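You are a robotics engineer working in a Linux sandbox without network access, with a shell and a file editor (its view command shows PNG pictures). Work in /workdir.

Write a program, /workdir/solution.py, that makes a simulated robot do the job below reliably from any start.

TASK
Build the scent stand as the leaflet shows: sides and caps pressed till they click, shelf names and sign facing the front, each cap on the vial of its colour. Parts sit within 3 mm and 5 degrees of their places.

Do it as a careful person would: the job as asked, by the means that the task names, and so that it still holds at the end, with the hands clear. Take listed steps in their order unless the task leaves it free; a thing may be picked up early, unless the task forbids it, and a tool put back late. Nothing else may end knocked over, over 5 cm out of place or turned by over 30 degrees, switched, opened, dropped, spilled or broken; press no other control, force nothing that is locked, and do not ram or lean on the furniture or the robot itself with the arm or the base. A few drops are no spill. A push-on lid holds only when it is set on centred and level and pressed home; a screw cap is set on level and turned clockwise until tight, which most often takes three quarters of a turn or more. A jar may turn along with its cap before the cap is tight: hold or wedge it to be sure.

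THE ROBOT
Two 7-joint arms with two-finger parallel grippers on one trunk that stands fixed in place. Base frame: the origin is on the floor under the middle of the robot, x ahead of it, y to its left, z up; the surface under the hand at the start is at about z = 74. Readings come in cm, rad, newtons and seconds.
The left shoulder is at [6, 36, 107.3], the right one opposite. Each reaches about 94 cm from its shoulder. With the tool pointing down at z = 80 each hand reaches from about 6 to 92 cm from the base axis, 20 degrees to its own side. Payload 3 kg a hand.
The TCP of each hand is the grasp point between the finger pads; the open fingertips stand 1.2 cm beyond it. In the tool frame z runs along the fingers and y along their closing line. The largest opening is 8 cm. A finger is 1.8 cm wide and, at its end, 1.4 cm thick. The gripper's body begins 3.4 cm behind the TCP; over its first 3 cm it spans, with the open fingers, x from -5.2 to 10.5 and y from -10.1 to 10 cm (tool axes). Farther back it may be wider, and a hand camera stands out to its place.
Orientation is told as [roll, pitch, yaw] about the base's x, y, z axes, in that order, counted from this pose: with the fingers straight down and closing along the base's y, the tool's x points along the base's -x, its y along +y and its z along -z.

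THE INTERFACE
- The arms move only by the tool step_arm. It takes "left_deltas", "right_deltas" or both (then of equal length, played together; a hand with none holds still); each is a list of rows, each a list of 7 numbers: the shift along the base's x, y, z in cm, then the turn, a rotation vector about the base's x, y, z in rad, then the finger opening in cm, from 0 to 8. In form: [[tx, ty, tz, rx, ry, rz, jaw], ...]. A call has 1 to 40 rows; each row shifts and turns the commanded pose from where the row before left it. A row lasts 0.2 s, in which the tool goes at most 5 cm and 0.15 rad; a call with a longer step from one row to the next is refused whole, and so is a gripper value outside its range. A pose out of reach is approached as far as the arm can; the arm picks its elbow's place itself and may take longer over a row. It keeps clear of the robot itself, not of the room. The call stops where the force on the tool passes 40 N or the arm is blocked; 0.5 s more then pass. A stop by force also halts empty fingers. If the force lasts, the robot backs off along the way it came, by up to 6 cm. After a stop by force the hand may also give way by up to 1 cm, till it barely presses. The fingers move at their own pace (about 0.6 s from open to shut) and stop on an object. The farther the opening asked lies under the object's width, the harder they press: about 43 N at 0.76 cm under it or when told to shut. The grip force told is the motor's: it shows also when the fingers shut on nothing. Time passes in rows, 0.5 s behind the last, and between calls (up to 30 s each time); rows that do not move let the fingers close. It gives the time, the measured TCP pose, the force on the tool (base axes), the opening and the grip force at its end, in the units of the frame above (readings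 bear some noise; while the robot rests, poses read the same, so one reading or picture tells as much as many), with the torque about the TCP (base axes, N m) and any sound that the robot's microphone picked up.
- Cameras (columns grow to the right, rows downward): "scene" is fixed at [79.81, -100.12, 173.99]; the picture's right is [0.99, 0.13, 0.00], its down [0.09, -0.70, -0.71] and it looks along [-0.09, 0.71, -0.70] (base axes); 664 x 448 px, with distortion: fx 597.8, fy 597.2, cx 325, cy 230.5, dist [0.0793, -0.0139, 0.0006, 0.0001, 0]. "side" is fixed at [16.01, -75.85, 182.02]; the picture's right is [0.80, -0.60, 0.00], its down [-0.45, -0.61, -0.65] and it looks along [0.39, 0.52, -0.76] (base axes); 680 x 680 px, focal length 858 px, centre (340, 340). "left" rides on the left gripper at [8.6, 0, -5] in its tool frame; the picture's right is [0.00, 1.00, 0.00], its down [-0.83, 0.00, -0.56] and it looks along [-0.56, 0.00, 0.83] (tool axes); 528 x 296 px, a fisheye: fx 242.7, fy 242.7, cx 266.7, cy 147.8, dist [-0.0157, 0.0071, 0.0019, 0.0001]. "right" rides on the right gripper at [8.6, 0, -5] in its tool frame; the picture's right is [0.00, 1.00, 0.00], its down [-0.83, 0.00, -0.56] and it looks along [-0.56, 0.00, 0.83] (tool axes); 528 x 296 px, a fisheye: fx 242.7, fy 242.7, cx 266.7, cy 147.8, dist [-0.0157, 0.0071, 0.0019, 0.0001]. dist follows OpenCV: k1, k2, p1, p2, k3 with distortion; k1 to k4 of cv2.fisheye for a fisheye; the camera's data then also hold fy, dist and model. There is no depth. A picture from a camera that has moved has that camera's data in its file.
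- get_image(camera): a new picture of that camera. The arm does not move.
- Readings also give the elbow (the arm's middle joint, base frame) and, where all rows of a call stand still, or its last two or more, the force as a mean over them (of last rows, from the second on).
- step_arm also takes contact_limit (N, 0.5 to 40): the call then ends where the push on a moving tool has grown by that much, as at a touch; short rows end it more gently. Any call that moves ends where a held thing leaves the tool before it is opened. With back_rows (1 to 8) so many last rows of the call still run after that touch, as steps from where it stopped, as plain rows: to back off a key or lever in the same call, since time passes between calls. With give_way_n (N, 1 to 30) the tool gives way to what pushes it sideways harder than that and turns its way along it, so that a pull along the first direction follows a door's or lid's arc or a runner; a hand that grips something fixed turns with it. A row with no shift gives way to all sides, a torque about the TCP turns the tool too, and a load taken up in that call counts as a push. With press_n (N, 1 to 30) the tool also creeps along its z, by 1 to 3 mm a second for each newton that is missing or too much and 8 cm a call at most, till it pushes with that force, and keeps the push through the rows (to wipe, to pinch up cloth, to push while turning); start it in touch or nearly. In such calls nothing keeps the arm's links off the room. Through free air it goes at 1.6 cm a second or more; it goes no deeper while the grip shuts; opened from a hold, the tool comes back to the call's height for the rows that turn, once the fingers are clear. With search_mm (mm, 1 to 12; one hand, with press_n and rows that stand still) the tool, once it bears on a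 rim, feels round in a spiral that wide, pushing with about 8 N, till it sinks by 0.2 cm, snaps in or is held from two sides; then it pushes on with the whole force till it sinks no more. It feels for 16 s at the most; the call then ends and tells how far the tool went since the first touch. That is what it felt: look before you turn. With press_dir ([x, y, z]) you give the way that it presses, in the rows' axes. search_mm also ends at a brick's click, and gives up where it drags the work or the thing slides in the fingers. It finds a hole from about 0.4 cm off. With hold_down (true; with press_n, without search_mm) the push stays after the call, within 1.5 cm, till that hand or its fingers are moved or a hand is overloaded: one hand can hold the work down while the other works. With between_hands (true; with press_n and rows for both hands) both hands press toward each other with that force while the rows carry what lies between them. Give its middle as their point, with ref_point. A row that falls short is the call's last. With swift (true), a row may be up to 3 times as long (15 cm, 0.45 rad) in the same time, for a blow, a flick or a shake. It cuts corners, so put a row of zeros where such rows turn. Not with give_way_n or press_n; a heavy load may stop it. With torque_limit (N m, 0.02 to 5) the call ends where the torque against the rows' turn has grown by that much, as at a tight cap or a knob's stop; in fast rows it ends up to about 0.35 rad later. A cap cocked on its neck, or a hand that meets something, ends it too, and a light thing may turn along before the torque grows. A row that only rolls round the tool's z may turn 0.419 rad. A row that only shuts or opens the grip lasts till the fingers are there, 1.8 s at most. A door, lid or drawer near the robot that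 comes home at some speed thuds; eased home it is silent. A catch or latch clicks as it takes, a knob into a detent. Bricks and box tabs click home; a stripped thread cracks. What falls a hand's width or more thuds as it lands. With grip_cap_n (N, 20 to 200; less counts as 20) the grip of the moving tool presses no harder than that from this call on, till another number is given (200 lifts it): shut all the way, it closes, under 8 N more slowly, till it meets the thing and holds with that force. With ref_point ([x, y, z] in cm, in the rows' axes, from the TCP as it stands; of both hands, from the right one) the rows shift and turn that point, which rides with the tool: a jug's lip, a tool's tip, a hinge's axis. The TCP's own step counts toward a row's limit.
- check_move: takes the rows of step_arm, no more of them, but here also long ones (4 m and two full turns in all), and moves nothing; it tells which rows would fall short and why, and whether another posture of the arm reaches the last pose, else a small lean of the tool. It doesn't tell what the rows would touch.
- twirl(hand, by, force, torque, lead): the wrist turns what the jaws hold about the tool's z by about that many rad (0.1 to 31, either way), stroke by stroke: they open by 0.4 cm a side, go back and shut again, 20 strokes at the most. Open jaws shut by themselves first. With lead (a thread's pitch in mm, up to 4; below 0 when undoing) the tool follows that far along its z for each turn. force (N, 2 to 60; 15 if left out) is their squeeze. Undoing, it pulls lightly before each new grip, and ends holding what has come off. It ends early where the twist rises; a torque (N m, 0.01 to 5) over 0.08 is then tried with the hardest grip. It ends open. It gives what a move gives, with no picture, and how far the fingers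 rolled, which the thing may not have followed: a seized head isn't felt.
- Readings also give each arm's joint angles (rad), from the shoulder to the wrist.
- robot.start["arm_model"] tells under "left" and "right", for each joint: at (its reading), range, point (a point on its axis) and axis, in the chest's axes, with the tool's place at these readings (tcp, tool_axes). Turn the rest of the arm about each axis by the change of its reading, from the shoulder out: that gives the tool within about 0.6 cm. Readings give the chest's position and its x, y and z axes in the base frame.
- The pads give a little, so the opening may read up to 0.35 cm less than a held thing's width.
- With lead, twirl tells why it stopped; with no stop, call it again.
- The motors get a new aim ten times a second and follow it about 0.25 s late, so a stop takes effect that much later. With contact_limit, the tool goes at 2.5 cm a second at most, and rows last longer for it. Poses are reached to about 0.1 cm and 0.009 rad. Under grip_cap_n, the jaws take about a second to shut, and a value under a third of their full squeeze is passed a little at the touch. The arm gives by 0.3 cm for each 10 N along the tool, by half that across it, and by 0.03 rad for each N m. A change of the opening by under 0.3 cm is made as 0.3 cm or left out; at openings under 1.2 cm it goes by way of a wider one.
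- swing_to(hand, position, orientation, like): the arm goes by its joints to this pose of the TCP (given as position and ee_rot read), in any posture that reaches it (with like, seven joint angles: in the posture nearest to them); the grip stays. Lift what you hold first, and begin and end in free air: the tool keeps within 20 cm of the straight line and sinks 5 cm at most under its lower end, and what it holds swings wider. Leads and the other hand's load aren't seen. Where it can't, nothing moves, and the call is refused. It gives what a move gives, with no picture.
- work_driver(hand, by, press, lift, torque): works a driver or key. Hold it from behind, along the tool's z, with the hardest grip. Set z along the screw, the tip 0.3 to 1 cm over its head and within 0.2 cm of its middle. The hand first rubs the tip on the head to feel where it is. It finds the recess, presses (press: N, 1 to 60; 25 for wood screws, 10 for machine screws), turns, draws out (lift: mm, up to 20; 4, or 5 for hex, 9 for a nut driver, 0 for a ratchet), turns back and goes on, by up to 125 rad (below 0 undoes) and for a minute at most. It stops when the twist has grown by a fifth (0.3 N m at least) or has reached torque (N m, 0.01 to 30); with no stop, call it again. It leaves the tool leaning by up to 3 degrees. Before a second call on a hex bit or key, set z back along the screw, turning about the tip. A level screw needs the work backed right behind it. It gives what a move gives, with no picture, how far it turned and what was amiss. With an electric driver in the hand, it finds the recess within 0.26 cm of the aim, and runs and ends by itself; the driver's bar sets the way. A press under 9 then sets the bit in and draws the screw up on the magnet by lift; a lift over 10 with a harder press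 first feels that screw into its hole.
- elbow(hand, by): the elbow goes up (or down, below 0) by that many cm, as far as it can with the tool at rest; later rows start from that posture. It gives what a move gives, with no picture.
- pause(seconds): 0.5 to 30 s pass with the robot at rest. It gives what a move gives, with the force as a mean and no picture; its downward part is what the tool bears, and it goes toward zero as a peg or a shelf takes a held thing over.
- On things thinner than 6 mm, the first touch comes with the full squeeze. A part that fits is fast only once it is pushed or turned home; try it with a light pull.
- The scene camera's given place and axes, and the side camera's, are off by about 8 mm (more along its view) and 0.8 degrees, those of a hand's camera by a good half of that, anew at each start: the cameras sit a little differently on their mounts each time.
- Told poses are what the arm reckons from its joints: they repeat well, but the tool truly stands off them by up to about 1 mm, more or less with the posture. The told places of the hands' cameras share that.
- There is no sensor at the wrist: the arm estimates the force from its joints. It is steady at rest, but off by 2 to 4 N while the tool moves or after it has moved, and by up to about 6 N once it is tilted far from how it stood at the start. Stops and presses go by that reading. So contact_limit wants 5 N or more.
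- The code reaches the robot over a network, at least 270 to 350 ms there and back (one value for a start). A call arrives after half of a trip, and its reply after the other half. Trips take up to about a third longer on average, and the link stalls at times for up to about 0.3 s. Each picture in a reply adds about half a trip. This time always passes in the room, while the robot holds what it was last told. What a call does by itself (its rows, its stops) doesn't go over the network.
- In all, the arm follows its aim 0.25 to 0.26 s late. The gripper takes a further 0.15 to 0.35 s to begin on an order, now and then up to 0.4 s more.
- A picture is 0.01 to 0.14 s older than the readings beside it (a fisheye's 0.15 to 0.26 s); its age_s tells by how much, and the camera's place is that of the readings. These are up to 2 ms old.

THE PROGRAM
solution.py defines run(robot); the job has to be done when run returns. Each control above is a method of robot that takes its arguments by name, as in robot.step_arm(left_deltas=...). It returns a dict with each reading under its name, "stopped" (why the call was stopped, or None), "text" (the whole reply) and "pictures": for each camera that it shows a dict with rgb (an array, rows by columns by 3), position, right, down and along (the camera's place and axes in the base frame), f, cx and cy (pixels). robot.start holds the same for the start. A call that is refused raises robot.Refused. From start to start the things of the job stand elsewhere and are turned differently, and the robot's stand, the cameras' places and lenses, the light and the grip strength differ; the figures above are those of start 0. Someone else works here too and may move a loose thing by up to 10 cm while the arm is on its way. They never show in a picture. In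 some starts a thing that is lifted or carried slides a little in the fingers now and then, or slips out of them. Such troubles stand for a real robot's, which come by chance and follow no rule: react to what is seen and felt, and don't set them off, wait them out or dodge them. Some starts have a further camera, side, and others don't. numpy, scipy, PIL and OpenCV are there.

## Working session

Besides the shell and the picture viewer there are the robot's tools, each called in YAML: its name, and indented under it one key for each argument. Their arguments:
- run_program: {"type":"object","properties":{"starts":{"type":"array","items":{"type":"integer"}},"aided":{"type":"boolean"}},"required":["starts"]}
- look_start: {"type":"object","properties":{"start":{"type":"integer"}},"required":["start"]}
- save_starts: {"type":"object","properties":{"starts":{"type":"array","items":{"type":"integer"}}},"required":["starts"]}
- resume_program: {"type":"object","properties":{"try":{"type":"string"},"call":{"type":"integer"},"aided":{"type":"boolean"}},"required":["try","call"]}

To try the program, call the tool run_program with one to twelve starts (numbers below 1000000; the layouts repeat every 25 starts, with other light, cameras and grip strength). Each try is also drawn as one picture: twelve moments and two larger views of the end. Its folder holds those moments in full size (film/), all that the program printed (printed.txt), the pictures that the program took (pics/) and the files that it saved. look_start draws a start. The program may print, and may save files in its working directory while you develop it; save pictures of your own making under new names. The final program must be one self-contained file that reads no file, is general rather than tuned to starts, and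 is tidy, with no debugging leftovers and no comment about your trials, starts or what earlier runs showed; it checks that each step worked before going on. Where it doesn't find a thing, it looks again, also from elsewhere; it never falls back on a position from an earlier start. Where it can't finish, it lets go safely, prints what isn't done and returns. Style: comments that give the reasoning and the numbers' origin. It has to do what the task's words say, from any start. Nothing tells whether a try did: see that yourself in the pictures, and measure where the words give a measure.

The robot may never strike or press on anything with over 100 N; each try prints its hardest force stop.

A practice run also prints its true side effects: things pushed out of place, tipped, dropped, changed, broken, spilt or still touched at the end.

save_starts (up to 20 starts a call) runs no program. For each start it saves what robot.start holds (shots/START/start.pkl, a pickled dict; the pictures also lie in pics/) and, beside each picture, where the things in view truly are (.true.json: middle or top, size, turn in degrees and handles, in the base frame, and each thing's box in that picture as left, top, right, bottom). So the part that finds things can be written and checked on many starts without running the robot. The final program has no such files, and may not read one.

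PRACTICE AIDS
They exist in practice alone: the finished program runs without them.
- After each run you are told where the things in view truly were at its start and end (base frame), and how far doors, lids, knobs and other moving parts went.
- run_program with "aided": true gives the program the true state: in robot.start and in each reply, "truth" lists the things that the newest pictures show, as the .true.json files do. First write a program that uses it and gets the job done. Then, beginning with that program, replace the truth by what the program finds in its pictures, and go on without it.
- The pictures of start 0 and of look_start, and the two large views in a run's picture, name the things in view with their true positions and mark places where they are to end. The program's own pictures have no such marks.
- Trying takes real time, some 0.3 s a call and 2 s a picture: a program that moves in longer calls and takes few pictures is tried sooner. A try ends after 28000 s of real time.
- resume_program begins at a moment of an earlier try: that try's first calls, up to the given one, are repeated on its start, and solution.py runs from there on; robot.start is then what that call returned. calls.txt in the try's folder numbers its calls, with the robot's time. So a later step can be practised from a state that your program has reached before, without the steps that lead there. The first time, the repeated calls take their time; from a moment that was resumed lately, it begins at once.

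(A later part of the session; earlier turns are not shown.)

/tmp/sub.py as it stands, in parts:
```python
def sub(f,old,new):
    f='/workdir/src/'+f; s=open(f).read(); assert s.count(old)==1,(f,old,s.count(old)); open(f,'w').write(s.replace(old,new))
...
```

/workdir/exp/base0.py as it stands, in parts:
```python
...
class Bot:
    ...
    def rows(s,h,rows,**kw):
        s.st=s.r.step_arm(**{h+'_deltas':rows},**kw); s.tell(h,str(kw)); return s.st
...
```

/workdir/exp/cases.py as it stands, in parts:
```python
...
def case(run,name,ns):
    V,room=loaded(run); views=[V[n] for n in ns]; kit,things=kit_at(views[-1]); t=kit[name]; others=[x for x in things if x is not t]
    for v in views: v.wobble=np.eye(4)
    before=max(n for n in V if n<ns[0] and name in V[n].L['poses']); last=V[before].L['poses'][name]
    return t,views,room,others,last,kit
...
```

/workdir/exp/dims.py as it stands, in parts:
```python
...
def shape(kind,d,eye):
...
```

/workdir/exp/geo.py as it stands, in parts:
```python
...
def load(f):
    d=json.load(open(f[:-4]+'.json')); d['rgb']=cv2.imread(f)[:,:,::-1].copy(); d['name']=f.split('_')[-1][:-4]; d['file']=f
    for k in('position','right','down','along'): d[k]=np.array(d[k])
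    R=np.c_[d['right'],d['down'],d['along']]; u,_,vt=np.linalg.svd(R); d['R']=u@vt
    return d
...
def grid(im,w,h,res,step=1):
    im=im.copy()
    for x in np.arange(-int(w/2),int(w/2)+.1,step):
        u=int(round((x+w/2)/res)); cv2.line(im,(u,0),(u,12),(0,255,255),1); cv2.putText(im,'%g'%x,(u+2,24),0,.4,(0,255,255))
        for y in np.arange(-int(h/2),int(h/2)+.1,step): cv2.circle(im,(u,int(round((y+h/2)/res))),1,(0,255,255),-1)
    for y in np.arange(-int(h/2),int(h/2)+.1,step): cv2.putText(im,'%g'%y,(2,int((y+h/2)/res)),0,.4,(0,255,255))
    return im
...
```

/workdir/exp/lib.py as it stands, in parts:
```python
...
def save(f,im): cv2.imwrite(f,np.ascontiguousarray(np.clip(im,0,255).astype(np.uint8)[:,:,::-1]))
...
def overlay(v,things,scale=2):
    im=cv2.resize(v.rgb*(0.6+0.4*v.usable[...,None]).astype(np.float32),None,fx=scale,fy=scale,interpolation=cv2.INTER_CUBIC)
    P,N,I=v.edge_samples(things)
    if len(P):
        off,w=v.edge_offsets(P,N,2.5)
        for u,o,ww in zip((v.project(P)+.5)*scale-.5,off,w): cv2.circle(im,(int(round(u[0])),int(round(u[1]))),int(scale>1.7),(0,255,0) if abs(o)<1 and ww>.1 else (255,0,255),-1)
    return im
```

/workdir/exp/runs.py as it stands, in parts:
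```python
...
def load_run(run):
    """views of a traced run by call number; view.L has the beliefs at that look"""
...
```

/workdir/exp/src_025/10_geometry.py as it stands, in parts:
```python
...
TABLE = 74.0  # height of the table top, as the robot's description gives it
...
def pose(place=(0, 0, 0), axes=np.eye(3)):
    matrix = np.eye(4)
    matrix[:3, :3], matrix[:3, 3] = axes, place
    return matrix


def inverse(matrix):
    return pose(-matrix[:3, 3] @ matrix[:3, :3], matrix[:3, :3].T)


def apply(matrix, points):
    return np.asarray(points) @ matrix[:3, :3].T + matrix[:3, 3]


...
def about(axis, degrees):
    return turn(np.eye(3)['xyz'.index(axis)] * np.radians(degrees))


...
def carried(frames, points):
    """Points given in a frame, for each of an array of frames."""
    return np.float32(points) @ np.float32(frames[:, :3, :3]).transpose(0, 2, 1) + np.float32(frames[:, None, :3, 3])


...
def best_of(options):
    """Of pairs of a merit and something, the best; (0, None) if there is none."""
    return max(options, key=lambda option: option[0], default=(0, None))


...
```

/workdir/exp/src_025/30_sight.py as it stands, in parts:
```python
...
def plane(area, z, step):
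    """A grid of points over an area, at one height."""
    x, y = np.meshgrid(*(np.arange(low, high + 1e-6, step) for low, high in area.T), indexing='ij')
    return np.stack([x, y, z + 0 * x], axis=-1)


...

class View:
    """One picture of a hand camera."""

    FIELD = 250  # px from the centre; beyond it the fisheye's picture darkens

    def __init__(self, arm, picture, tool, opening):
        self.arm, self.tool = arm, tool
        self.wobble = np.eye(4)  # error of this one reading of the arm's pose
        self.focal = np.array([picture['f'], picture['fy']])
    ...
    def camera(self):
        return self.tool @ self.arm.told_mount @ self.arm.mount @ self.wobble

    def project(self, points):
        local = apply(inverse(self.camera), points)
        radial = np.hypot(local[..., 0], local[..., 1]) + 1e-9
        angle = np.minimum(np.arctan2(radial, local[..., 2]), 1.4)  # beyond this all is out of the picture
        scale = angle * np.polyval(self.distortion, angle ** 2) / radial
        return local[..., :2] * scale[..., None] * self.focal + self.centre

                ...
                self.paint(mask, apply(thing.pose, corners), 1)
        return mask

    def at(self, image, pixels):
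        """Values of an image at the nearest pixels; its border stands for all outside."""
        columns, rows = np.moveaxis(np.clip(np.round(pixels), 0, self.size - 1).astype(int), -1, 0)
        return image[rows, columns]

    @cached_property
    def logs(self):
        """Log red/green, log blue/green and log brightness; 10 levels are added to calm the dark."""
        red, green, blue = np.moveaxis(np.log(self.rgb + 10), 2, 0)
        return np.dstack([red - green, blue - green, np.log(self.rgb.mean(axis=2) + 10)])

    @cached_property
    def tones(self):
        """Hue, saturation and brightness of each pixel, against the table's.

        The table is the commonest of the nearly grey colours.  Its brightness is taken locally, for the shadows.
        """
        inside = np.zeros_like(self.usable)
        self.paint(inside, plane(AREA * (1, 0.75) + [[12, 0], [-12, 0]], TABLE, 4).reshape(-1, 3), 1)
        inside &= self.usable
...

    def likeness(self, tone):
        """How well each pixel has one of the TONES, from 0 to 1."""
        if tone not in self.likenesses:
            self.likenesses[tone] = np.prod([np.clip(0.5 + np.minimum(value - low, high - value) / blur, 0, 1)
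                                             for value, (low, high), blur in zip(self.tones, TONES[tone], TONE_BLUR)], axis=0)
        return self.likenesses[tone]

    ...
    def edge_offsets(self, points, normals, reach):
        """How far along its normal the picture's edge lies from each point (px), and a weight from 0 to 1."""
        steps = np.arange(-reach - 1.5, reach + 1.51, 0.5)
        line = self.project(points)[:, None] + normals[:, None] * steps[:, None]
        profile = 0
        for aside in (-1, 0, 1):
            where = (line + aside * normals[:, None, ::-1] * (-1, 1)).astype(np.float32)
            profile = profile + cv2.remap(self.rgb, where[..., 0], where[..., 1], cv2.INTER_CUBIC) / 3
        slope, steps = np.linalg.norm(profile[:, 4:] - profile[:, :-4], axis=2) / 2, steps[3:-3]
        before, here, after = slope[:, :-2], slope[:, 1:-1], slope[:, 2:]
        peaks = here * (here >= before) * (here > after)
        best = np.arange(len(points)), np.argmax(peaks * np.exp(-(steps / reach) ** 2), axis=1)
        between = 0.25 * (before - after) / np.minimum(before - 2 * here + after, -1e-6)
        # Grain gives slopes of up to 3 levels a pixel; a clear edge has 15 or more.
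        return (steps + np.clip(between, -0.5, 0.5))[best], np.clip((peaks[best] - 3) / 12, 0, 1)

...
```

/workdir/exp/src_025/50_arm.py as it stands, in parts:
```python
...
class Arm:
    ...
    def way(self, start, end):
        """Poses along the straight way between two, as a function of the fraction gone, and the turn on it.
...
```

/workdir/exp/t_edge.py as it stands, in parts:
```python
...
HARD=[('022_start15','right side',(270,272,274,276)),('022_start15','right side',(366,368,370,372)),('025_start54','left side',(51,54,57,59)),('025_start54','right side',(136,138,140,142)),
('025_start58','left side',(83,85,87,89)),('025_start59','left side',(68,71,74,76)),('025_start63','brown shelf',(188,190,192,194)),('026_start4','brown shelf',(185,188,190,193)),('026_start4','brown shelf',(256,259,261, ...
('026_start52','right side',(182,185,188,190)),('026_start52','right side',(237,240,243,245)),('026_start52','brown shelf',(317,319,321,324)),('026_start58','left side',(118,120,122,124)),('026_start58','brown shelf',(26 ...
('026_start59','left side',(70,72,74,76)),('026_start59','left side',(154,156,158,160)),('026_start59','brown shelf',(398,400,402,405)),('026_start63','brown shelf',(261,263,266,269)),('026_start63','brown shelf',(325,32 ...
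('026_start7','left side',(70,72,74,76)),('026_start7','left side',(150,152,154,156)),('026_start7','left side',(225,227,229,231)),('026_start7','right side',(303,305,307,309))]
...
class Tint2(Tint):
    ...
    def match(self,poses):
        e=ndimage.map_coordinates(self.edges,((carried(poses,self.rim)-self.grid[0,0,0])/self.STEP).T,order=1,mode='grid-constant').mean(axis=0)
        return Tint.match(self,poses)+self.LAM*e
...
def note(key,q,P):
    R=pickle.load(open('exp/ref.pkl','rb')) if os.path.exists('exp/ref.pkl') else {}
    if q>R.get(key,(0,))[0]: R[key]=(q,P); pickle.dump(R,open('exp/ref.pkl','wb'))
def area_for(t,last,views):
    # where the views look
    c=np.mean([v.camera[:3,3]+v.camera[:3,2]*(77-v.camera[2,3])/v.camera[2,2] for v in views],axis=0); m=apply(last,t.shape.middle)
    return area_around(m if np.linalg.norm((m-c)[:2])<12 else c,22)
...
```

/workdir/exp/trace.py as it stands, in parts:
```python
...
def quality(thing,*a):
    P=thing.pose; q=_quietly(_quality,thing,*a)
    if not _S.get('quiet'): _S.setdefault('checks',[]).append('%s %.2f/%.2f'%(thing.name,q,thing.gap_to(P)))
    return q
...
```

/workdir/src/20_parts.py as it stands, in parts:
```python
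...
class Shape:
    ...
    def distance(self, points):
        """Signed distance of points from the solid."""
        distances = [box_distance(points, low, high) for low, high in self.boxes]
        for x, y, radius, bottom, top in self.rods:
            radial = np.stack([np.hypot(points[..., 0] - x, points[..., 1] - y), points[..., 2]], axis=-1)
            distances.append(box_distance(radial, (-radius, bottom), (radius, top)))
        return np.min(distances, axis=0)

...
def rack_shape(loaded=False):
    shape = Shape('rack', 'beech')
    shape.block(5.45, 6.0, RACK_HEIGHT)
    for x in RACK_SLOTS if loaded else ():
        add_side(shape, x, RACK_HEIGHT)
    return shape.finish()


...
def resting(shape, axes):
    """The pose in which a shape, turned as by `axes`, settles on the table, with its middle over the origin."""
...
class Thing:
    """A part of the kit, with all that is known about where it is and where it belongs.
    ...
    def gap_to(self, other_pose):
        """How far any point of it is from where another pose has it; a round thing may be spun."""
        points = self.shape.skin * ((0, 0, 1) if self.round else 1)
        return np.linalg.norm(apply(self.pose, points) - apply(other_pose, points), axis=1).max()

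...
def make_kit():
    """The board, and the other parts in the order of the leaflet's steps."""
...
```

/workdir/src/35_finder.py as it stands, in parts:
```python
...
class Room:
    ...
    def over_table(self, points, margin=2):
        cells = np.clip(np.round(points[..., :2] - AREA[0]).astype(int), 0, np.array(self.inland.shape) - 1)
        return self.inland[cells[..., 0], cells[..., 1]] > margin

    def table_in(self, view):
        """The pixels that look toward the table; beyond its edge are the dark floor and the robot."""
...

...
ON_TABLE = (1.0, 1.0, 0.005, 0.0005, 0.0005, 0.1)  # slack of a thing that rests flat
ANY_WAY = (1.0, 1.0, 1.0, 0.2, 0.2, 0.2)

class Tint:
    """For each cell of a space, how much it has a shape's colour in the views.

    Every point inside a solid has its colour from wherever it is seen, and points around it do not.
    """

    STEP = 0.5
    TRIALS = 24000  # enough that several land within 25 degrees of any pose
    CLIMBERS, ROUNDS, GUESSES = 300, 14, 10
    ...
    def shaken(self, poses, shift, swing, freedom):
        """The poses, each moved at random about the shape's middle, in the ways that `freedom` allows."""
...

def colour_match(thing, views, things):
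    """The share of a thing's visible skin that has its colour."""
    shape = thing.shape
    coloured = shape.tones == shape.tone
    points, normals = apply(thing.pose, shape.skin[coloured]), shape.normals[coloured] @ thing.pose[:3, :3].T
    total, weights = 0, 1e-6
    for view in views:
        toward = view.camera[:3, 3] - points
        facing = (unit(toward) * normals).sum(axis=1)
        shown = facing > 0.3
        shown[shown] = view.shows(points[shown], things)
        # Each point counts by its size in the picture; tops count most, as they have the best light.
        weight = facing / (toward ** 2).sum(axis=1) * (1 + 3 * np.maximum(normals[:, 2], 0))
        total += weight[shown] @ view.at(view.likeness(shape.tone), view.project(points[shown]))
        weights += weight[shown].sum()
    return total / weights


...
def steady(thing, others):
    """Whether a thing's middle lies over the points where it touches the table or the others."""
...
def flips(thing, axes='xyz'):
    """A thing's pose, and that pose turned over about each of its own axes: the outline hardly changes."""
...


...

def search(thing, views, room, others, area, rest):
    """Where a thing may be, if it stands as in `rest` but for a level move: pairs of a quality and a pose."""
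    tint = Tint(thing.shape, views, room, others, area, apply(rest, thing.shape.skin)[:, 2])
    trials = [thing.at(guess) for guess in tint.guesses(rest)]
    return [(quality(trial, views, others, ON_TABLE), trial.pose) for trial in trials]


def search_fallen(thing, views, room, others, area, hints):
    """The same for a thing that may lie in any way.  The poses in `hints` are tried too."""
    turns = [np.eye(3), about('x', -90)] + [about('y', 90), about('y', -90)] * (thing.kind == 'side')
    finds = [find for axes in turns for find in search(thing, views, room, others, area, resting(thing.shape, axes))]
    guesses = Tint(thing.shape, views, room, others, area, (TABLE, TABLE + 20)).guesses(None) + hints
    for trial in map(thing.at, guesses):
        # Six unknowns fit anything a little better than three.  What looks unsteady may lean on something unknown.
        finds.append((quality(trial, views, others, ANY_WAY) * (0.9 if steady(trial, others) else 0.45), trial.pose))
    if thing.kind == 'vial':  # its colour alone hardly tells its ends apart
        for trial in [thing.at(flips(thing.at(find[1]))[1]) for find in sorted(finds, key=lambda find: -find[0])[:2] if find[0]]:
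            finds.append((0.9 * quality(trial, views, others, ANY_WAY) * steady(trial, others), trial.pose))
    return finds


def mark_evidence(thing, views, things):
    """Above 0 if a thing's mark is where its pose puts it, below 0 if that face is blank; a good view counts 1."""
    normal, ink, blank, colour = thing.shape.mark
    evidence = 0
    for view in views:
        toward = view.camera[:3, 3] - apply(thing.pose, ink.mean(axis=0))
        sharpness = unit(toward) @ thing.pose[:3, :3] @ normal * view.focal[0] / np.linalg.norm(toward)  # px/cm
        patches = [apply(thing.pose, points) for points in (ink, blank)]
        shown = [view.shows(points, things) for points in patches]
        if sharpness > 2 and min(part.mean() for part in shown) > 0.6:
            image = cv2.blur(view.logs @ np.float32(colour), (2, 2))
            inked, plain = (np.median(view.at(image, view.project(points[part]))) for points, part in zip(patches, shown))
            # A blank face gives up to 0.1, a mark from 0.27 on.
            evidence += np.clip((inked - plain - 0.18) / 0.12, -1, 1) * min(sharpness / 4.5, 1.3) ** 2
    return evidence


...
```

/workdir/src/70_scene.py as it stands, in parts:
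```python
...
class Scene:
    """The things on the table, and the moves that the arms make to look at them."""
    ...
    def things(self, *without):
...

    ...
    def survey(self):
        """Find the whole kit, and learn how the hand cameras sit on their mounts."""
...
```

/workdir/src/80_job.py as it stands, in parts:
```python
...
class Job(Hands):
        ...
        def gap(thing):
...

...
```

```bash
cd /workdir && cat > exp/t_edge2.py <<'E'
from exp.t_edge import *
FACES=np.array([np.eye(3),about('x',90),about('x',-90),about('x',180),about('y',90),about('y',-90)])
class Tint3(Tint2):
    MASK=False; N0=3000; N1=150; KIDS=6; ROUNDS=16; ALIGN=0.25; TRIALS=40000; SEED=0; TW=0; CAP=5; END=.1; SW=.25; GUESSES=10
    def trials(self,rest,freedom):
        self.random=np.random.default_rng(self.SEED); n=self.TRIALS; poses=np.tile(rest,(n,1,1))
        if self.ALIGN:
            poses[:,:3,:3]=self.random.choice(FACES,n); poses=self.shaken(self.shaken(poses,0,self.ALIGN*self.random.exponential(size=(n,1))[0,0]**0,freedom) if 0 else self.shaken(poses,0,self.ALIGN,freedom),0,10,np.array([0,0,0,0,0,1]))
        else: poses=self.shaken(poses,0,10,freedom)
        weights=(self.edges.ravel().astype(float)*np.maximum(self.values.ravel(),0)**self.TW)**self.POW+1e-12
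        cells=self.random.choice(self.grid.reshape(-1,3),n,p=weights/weights.sum())
        anchors=np.einsum('nij,nj->ni',poses[:,:3,:3],self.random.choice(self.rim,n))
        poses[:,:3,3]+=(cells-anchors-poses[:,:3,3])*freedom[:3]
        return poses
    def cull(self,poses,matches,count):
        poses=poses[np.argsort(-matches)]
        _,squares=np.unique(carried(poses,[self.shape.middle])[:,0,:2]//(2+self.shape.radius/2),axis=0,return_inverse=True)
        chosen=np.concatenate([np.flatnonzero(squares==s)[:int(count/self.CAP)] for s in np.unique(squares)])
        return poses[np.sort(chosen)[:count]]
    def guesses(self,rest):
        freedom,share=np.ones(6),5
        poses=self.trials(pose(),freedom); matches=self.match(poses)
        for size,count in zip(np.geomspace(1,self.END,self.ROUNDS),np.geomspace(self.N0,self.N1,self.ROUNDS).astype(int)):
            poses=self.cull(poses,matches,count); shift=size*min(1.2,0.3*self.shape.radius)
            brood=np.array([poses]+[self.shaken(poses,shift,self.SW*size,freedom) for _ in range(self.KIDS)])
            matches=self.match(brood.reshape(-1,4,4)).reshape(len(brood),-1)
            poses,matches=brood[matches.argmax(axis=0),np.arange(len(poses))],matches.max(axis=0)
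        kept=[]; self.top=matches.max()
        for guess in poses[np.argsort(-matches)][:np.sum(matches>max(0.05,0.3*matches.max()))]:
            gaps=[self.shape.distance(apply(inverse(other)@guess,self.inside)) for other in kept]
            if len(kept)<self.GUESSES and sum(gap.min()<0 for gap in gaps)<share and all(gap.max()>0.06*self.shape.radius+0.3 for gap in gaps): kept.append(guess)
        return kept
def bench(V,cases,cls):
    tot=np.zeros(len(V)); tt=np.zeros(len(V))
    for key in cases:
        t,views,room,others,last,kit=case(*key); area=area_for(t,last,views); out=[]; qs=[]
        for k,var in enumerate(V):
            t0=time.time(); T=type('T',(cls,),var)(t.shape,views,room,others,area,(TABLE,TABLE+20))
            fs=[(quality(tr,views,others,ANY_WAY),tr.pose) for tr in map(t.at,T.guesses(None))]; q,P=best_of(fs); note(key,q,P); qs.append(q); tt[k]+=time.time()-t0
            R=pickle.load(open('exp/ref.pkl','rb'))[key]; out.append('%.2f(%+.2f)'%(q,T.top-T.match(R[1][None])[0]))
        tot+=np.array(qs)>.85*R[0]
        if min(qs)<.85*R[0] or R[0]<.6: print(key[0][1:],key[1][:5],key[2][0],'ref %.2f'%R[0],*out,flush=True)
    print('hits',tot,'of',len(cases),'time',(tt/len(cases)).round(1))
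if __name__=='__main__': bench(eval(sys.argv[1]),HARD[int(sys.argv[2])::2],Tint3)
E
export OMP_NUM_THREADS=1 OPENBLAS_NUM_THREADS=1; V="[dict(),dict(ALIGN=0),dict(TW=.5),dict(LAM=3,TW=.5)]"; (timeout 570 python -m exp.t_edge2 "$V" 0 > v/o0.txt 2>&1 &  timeout 570 python -m exp.t_edge2 "$V" 1 > v/o1.txt 2>&1; wait); cat v/o0.txt v/o1.txt
```

```text
22_start15 right 270 ref 0.81 0.79(+0.02) 0.81(+0.05) 0.45(+0.05) 0.81(+0.01)
25_start58 left  83 ref 0.77 0.75(+0.11) 0.64(+0.12) 0.77(+0.14) 0.73(+0.15)
25_start63 brown 188 ref 0.24 0.21(+0.04) 0.22(+0.16) 0.21(+0.16) 0.24(+0.36)
26_start4 brown 256 ref 0.84 0.61(+0.06) 0.61(+0.06) 0.61(+0.07) 0.80(+0.11)
26_start58 brown 264 ref 0.75 0.71(+0.20) 0.47(+0.23) 0.50(+0.25) 0.44(+0.48)
26_start59 left  70 ref 0.79 0.76(+0.07) 0.49(+0.03) 0.69(+0.07) 0.79(+0.13)
26_start7 left  150 ref 0.28 0.17(+0.19) 0.28(+0.10) 0.25(+0.09) 0.23(+0.23)
hits [11.  9. 10. 11.] of 13 time [6.6 6.4 6.3 6.7]
22_start15 right 366 ref 0.48 0.48(+0.03) 0.47(+0.05) 0.42(+0.04) 0.39(+0.03)
26_start4 brown 185 ref 0.80 0.80(+0.06) 0.58(+0.06) 0.59(+0.07) 0.59(+0.14)
26_start4 brown 634 ref 0.74 0.52(+0.02) 0.52(+0.05) 0.54(+0.06) 0.52(+0.06)
26_start58 brown 324 ref 0.78 0.77(+0.10) 0.52(+0.01) 0.77(+0.04) 0.77(+0.15)
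26_start59 left  154 ref 0.81 0.81(+0.07) 0.43(+0.08) 0.73(+0.08) 0.81(+0.12)
26_start7 left  225 ref 0.29 0.29(+0.08) 0.27(+0.09) 0.26(+0.08) 0.24(+0.23)
hits [11.  8. 10.  8.] of 12 time [7.5 7.  7.1 7. ]
```

```bash
cd /workdir && cat > exp/t_show.py <<'E'
from exp.t_edge import *
R=pickle.load(open('exp/ref.pkl','rb')); rows=[]
for k in map(int,sys.argv[1:]):
    key=HARD[k]; t,views,room,others,last,kit=case(*key); t.pose=R[key][1]; P=t.middle; tiles=[]
    for v in views:
        im=overlay(v,others+[t],2); u=(v.project(P)+.5)*2; r=2*15*243/np.linalg.norm(v.camera[:3,3]-P)
        tiles.append(cv2.warpAffine(im,np.array([[150/r,0,150-u[0]*150/r],[0,150/r,150-u[1]*150/r]]),(300,300)))
    rows.append(np.hstack(tiles))
save('v/c.png',np.vstack(rows))
E
python -m exp.t_show 22 23 1
```

```text
(no output)
```

View /workdir/v/c.png

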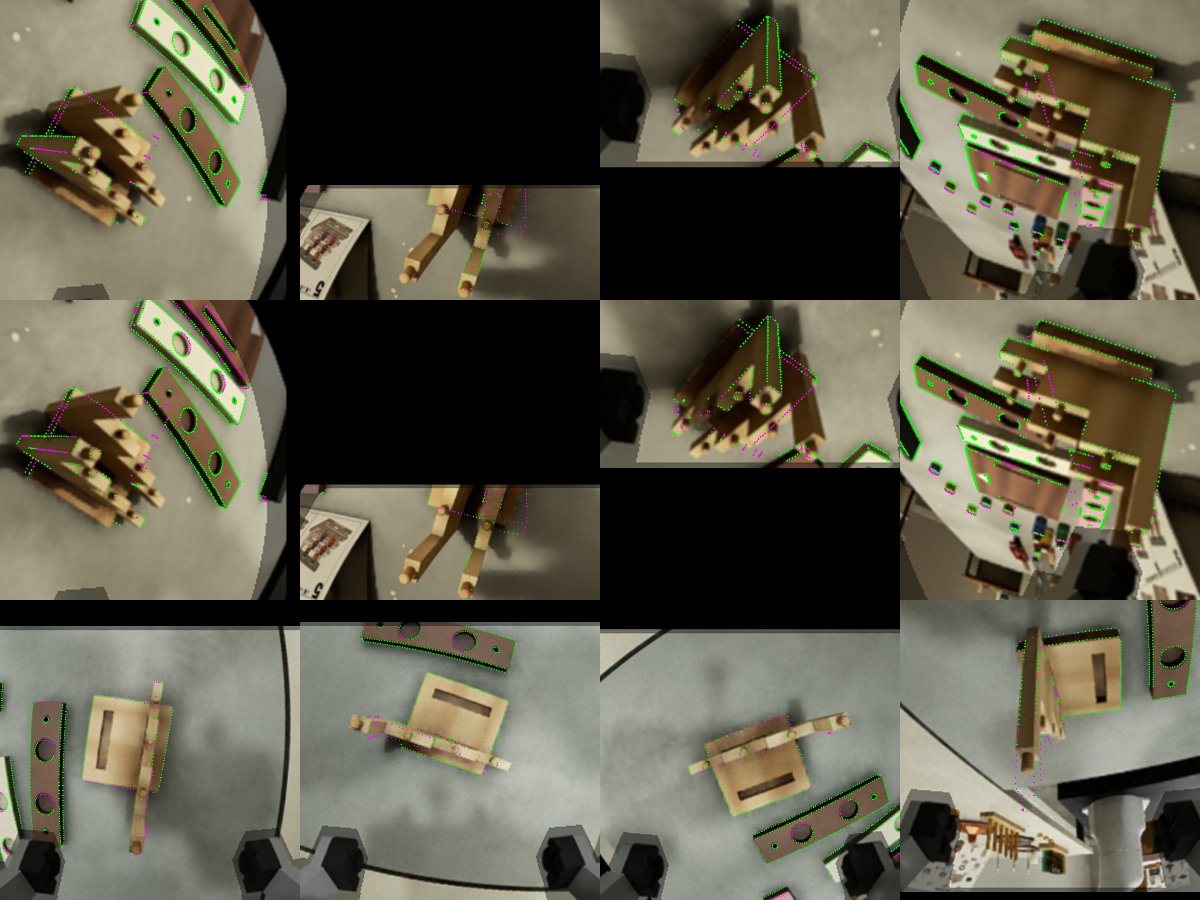

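```bash
cd /workdir && cp -r src exp/src_026 && cat exp/sub.py && cat > /tmp/e1.py <<'E'
from exp.sub import *
s=open('src/35_finder.py').read()
a=s.index('class Tint:'); b=s.index('def colour_match')
new='''def shaken(shape, poses, shift, swing, random, freedom=np.ones(6)):
    """Poses of a shape, each moved at random about its middle, in the ways that `freedom` allows."""
    steps = random.normal(size=(len(poses), 6)) * np.repeat([shift, swing], 3) * freedom
    middles, poses = carried(poses, [shape.middle])[:, 0], poses.copy()
    poses[:, :3, :3] = Rotation.from_rotvec(steps[:, 3:]).as_matrix() @ poses[:, :3, :3]
    poses[:, :3, 3] = middles + steps[:, :3] - poses[:, :3, :3] @ shape.middle
    return poses


class Traces:
    """For each cell of a space, how much the views show a shape's colour there, and an edge of that colour.

    A point inside a solid has its colour from wherever it is seen, and a point on an edge lies on an edge in
    most pictures.  The colour finds a thing from afar; the edges tell it from a like thing that it lies on.
    """

    STEP = 0.5
    LEVEL = np.array([1, 1, 0, 0, 0, 1])
    FACES = np.array([about('x', angle) for angle in (0, 90, 180, 270)] + [about('y', 90), about('y', 270)])
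    ROUNDS, CHILDREN, GUESSES = 16, 6, 10

    def __init__(self, shape, views, room, others, area, heights):
        self.shape, self.random = shape, np.random.default_rng(0)
        levels = np.arange(min(heights), max(heights), self.STEP) + self.STEP / 2
        self.grid = np.stack([plane(area, z, self.STEP) for z in levels], axis=2)
        total, seen = 0, 0.5
        for view in views:
            tint = np.max([view.likeness(tone) * (1 if tone == shape.tone else 0.5) for tone in set(shape.tones)], axis=0)
            edges = view.edges * (FLOOR + (1 - FLOOR) * cv2.dilate(tint, np.ones((5, 5))))
            usable = room.table_in(view)
            *values, shown = np.moveaxis(view.at(np.dstack([tint * usable, edges * usable, usable]), view.project(self.grid)), -1, 0)
            total, seen = total + np.array(values), seen + shown
        self.tint, self.edges = total / seen * room.over_table(self.grid)
        for other in others:  # their edges are accounted for, and nothing can be inside them
            near = np.linalg.norm(self.grid - other.middle, axis=-1) < other.shape.radius + 1
            distances = other.shape.distance(apply(inverse(other.pose), self.grid[near]))
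            self.edges[near] *= distances > 0.4
            self.tint[near] = np.where(distances < -0.3, -0.5, self.tint[near])
        probes = self.random.uniform(shape.low - 2, shape.high + 2, (20000, 3))
        distances, count = shape.distance(probes), int(40 + 6 * shape.radius)
        self.inside, self.around = probes[distances < 0][:count], probes[(distances > 0.5) & (distances < 1.8)][:count]
        self.rim = self.random.permutation(shape.edge_points)[:count]

    def match(self, poses):
        def mean(values, points):
            cells = (carried(poses, points) - self.grid[0, 0, 0]) / self.STEP
            return ndimage.map_coordinates(values, cells.T, order=1, mode='grid-constant').mean(axis=0)

        return mean(self.tint, self.inside) - 0.8 * mean(self.tint, self.around) + 1.5 * mean(self.edges, self.rim)

    def trials(self, rest, freedom, count):
        """Random poses that each have an edge on a cell with one.  Most fallen things have a face nearly level."""
        poses = np.tile(pose() if rest is None else rest, (count, 1, 1))
        if rest is None:
            poses[:, :3, :3] = self.random.choice(self.FACES, count)
            poses = shaken(self.shape, poses, 0, 0.25, self.random)
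        poses = shaken(self.shape, poses, 0, 10, self.random, self.LEVEL)
        weights = self.edges.ravel().astype(float) ** 4 + 1e-12
        cells = self.random.choice(self.grid.reshape(-1, 3), count, p=weights / weights.sum())
        anchors = np.einsum('nij,nj->ni', poses[:, :3, :3], self.random.choice(self.rim, count))
        poses[:, :3, 3] += (cells - anchors - poses[:, :3, 3]) * freedom[:3]
        return poses

    def fittest(self, poses, matches, count):
        """The best poses.  No neighbourhood gets more than a fifth, lest the white leaflet take all places."""
        poses = poses[np.argsort(-matches)]
        squares = carried(poses, [self.shape.middle])[:, 0, :2] // (2 + self.shape.radius / 2) @ (1, 1000)
        chosen = np.concatenate([np.flatnonzero(squares == square)[:count // SHARE] for square in np.unique(squares)])
        return poses[np.sort(chosen)[:count]]

    def guesses(self, rest):
        """The best few distinct poses: moved level from `rest`, or if that is None, lying in any way.

        Ever fewer trials climb by ever smaller random steps.  Six unknowns need more of them than three.
        """
        freedom, climbers, rivals = (np.ones(6), 3000, 5) if rest is None else (self.LEVEL, 400, 2)
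        poses = self.trials(rest, freedom, 30000)
        matches = self.match(poses)
        for size, count in np.geomspace((1, climbers), (0.1, 150), self.ROUNDS):
            poses, shift = self.fittest(poses, matches, int(count)), size * min(1.2, 0.3 * self.shape.radius)
            brood = np.array([poses] + [shaken(self.shape, poses, shift, 0.25 * size, self.random, freedom)
                                        for _ in range(self.CHILDREN)])
            matches = self.match(brood.reshape(-1, 4, 4)).reshape(len(brood), -1)
            poses, matches = brood[matches.argmax(axis=0), np.arange(len(poses))], matches.max(axis=0)
        kept = []
        for guess in poses[np.argsort(-matches)][:np.sum(matches > max(0.05, 0.3 * matches.max()))]:
            gaps = [self.shape.distance(apply(inverse(other) @ guess, self.inside)) for other in kept]
            if (len(kept) < self.GUESSES and sum(gap.min() < 0 for gap in gaps) < rivals
                    and all(gap.max() > 0.06 * self.shape.radius + 0.3 for gap in gaps)):
                kept.append(guess)
        return kept


FLOOR, SHARE = 0.3, 5


'''
s=s[:a]+new+s[b:]
a=s.index('def search(thing'); b=s.index('def mark_evidence')
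s=s[:a]+'''def search(thing, views, room, others, area, rest):
    """Where a thing may be, if it stands as in `rest` but for a level move: pairs of a quality and a pose."""
    traces = Traces(thing.shape, views, room, others, area, apply(rest, thing.shape.skin)[:, 2])
    return [(quality(trial, views, others, ON_TABLE), trial.pose) for trial in map(thing.at, traces.guesses(rest))]


def search_fallen(thing, views, room, others, area, hints):
    """The same for a thing that may lie in any way.  The poses in `hints` are tried too."""
    def rated(guesses):
        # Six unknowns fit anything a little better than three.  What looks unsteady may lean on something unknown.
        return [(quality(trial, views, others, ANY_WAY) * (0.9 if steady(trial, others) else 0.45), trial.pose)
                for trial in map(thing.at, guesses)]

    turns = [np.eye(3), about('x', -90)] + [about('y', 90), about('y', -90)] * (thing.kind == 'side')
    finds = [find for axes in turns for find in search(thing, views, room, others, area, resting(thing.shape, axes))]
    traces = Traces(thing.shape, views, room, others, area, (TABLE, TABLE + 20))
    finds += rated(traces.guesses(None) + hints)
    for _ in range(2):  # the best find may be the wrong way up, or have caught the next edge over
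        found, where = best_of(finds)
        if found:
            finds += rated(flips(thing.at(where))[1:] + list(shaken(thing.shape, np.array([where] * 8), 0.6, 0.05, traces.random)))
    return finds


'''+s[b:]
open('src/35_finder.py','w').write(s)
sub('30_sight.py','''    def likeness(self, tone):''','''    @cached_property
    def edges(self):
        """How clearly each pixel lies on an edge, from 0 to 1."""
        slopes = np.dstack([cv2.Sobel(self.rgb, cv2.CV_32F, *order) / 8 for order in ((1, 0), (0, 1))])
        return cv2.GaussianBlur(edge_strength(np.linalg.norm(slopes, axis=2)), (0, 0), 0.7)

    def likeness(self, tone):''')
sub('30_sight.py','''        # Grain gives slopes of up to 3 levels a pixel; a clear edge has 15 or more.
        return (steps + np.clip(between, -0.5, 0.5))[best], np.clip((peaks[best] - 3) / 12, 0, 1)''','''        return (steps + np.clip(between, -0.5, 0.5))[best], edge_strength(peaks[best])''')
sub('30_sight.py','''class View:''','''def edge_strength(slopes):
    """From 0 to 1: grain gives slopes of up to 3 levels a pixel, a clear edge has 15 or more."""
    return np.clip((slopes - 3) / 12, 0, 1)


class View:''')
E
PYTHONPATH=. python /tmp/e1.py; cat > exp/t_hard.py <<'E'
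from exp.cases import *
import exp.lib as L
exec(open('/workdir/exp/t_edge.py').read().split('def edgeness')[0]); exec('def area_for'+open('/workdir/exp/t_edge.py').read().split('def area_for')[1].split('if __name__')[0])
R=pickle.load(open('exp/ref.pkl','rb')); exec(sys.argv[2] if len(sys.argv)>2 else '',vars(L))
for key in [h for k,h in enumerate(HARD) if k not in(6,22,23)][int(sys.argv[1])::2]:
    t,views,room,others,last,kit=case(*key); t0=time.time()
    finds=search_fallen(t,views,room,others,area_for(t,last,views),[]); q,P=best_of(finds)
    print(key[0][1:],key[1][:5],key[2][0],'ref %.2f got %.2f'%(R[key][0]*.9,q),'gap %.1f'%t.at(P).gap_to(R[key][1]),'steady',steady(t.at(R[key][1]),others),'%.0fs'%(time.time()-t0),flush=True)
E
cat > par.sh <<'E'
#!/bin/sh
# par.sh module args: run two halves in parallel
export OMP_NUM_THREADS=1 OPENBLAS_NUM_THREADS=1; m=$1; shift
python -m exp.$m 0 "$@" > v/o0.txt 2>&1 & python -m exp.$m 1 "$@" > v/o1.txt 2>&1; wait; cat v/o0.txt v/o1.txt | sed 's/array//g'
E
chmod +x par.sh; ./par.sh t_hard; cat exp/t_survey.py
```

```text
def sub(f,old,new):
    f='/workdir/src/'+f; s=open(f).read(); assert s.count(old)==1,(f,old,s.count(old)); open(f,'w').write(s.replace(old,new))
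def between(f,a,b):
    s=open('/workdir/src/'+f).read(); i=s.index(a); return s[i:s.index(b,i)]
22_start15 right 270 ref 0.73 got 0.74 gap 0.0 steady True 17s
25_start54 left  51 ref 0.60 got 0.60 gap 0.0 steady True 19s
25_start58 left  83 ref 0.70 got 0.72 gap 0.0 steady True 18s
26_start4 brown 185 ref 0.72 got 0.72 gap 0.1 steady True 12s
26_start4 brown 634 ref 0.66 got 0.66 gap 0.0 steady True 12s
26_start52 right 237 ref 0.69 got 0.69 gap 0.0 steady True 14s
26_start58 left  118 ref 0.72 got 0.72 gap 0.0 steady True 17s
26_start58 brown 324 ref 0.70 got 0.71 gap 22.5 steady True 13s
26_start59 left  154 ref 0.73 got 0.73 gap 0.0 steady True 18s
26_start63 brown 261 ref 0.75 got 0.75 gap 22.5 steady True 13s
26_start7 left  70 ref 0.75 got 0.75 gap 0.0 steady True 17s
22_start15 right 366 ref 0.43 got 0.71 gap 2.6 steady False 16s
25_start54 right 136 ref 0.74 got 0.74 gap 0.0 steady True 18s
25_start59 left  68 ref 0.71 got 0.71 gap 0.0 steady True 17s
26_start4 brown 256 ref 0.76 got 0.75 gap 22.5 steady True 15s
26_start52 right 182 ref 0.69 got 0.69 gap 0.0 steady True 16s
26_start52 brown 317 ref 0.75 got 0.74 gap 0.0 steady True 12s
26_start58 brown 264 ref 0.67 got 0.69 gap 0.1 steady True 13s
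26_start59 left  70 ref 0.71 got 0.71 gap 0.0 steady True 18s
26_start59 brown 398 ref 0.70 got 0.71 gap 0.0 steady True 14s
26_start63 brown 325 ref 0.75 got 0.76 gap 22.0 steady True 13s
26_start7 right 303 ref 0.75 got 0.74 gap 0.1 steady False 16s
from exp.lib import *
for s in map(int,sys.argv[1:]):
    t0=time.time(); arms,views=load_survey(s); S=Scene.__new__(Scene); S.arms=list(arms.values()); S.board,S.parts=make_kit(); S.rack=Thing('rack',rack_shape()); S.planner=None
    S.overview=lambda: views; Q={}
    _f=S.find
    def f(t,*a,**k): r=_f(t,*a,**k); Q[t.name]=r; return r
    S.find=f
    class Stop(Exception): pass
    def stop(*a,**k): raise Stop
    S.seek=S.look_at=stop
    try: S.survey()
    except Stop: pass
    K=true_kit(s); E={t.name:np.linalg.norm((t.middle-K[t.name].middle)[:2]) for t in S.things() if K[t.name].pose is not None and t.kind!='side'}
    print(s,'minq %s %.2f'%min(Q.items(),key=lambda x:x[1]),'maxerr %s %.2f'%max(E.items(),key=lambda x:x[1]),'missing',[t.name for t in S.parts if t.pose is None],'%.0fs'%(time.time()-t0),flush=True)
```

```bash
cd /workdir && cat > exp/t_survey.py <<'E'
from exp.runs import *
import exp.lib as L
exec(sys.argv[3] if len(sys.argv)>3 else '',vars(L))
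runs=sorted(d.split('/')[-1] for d in glob.glob('runs/'+sys.argv[2]+'_start*'))[int(sys.argv[1])::2]
for run in runs:
    s=int(run.split('start')[1]); t0=time.time(); arms,V,D=load_run(run); views=[v for n,v in V.items()][:10]
    for a in arms.values(): a.mount=np.eye(4)
    S=Scene.__new__(Scene); S.arms=list(arms.values()); S.board,S.parts=make_kit(); S.rack=Thing('rack',rack_shape()); S.planner=None
    S.overview=lambda: views; Q={}
    _f=S.find
    def f(t,*a,**k): r=_f(t,*a,**k); Q[t.name]=r; return r
    S.find=f
    class Stop(Exception): pass
    def stop(*a,**k): raise Stop
    S.seek=S.look_at=stop
    try: S.survey()
    except Stop: pass
    old=list(V.values())[10].L['poses']
    E={t.name:np.linalg.norm(t.middle-apply(old[t.name],t.shape.middle)) for t in S.things() if t.name in old}
    print(s,'minq %s %.2f'%min(Q.items(),key=lambda x:x[1]),'diff %s %.2f'%max(E.items(),key=lambda x:x[1]),[t.name for t in S.parts+[S.board,S.rack] if t.pose is None] or '','%.0fs'%(time.time()-t0),flush=True)
E
timeout 575 ./par.sh t_survey '02[45]' | paste - -
```

```text
25 minq red vial 0.49 diff red vial 0.04  38s	30 minq purple vial 0.59 diff blue cap 0.01  43s
33 minq red vial 0.51 diff purple cap 0.03  39s	44 minq purple vial 0.57 diff purple cap 0.03  40s
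46 minq orange cap 0.41 diff yellow cap 0.03  45s	48 minq red vial 0.58 diff purple vial 0.02  41s
51 minq purple vial 0.42 diff blue cap 0.02  41s	53 minq red vial 0.59 diff red vial 0.01  46s
57 minq blue vial 0.58 diff purple cap 0.03  47s	59 minq red vial 0.57 diff red cap 0.03  47s
62 minq purple vial 0.55 diff yellow cap 0.02  42s	64 minq red vial 0.53 diff purple vial 0.03  45s
28 minq red vial 0.47 diff red vial 0.01  36s	31 minq board 0.56 diff red vial 0.02  41s
36 minq brown shelf 0.64 diff orange cap 0.03  41s	45 minq purple vial 0.55 diff green cap 0.03  34s
47 minq red vial 0.53 diff purple cap 0.02  39s	49 minq brown shelf 0.57 diff purple cap 0.03  40s
52 minq red vial 0.47 diff purple vial 0.04  41s	54 minq purple vial 0.68 diff yellow cap 0.03  44s
58 minq purple vial 0.46 diff green cap 0.02  43s	60 minq red vial 0.50 diff yellow cap 0.02  41s
63 minq blue vial 0.59 diff purple cap 0.03  42s	65 minq red vial 0.58 diff orange cap 0.03  47s
```

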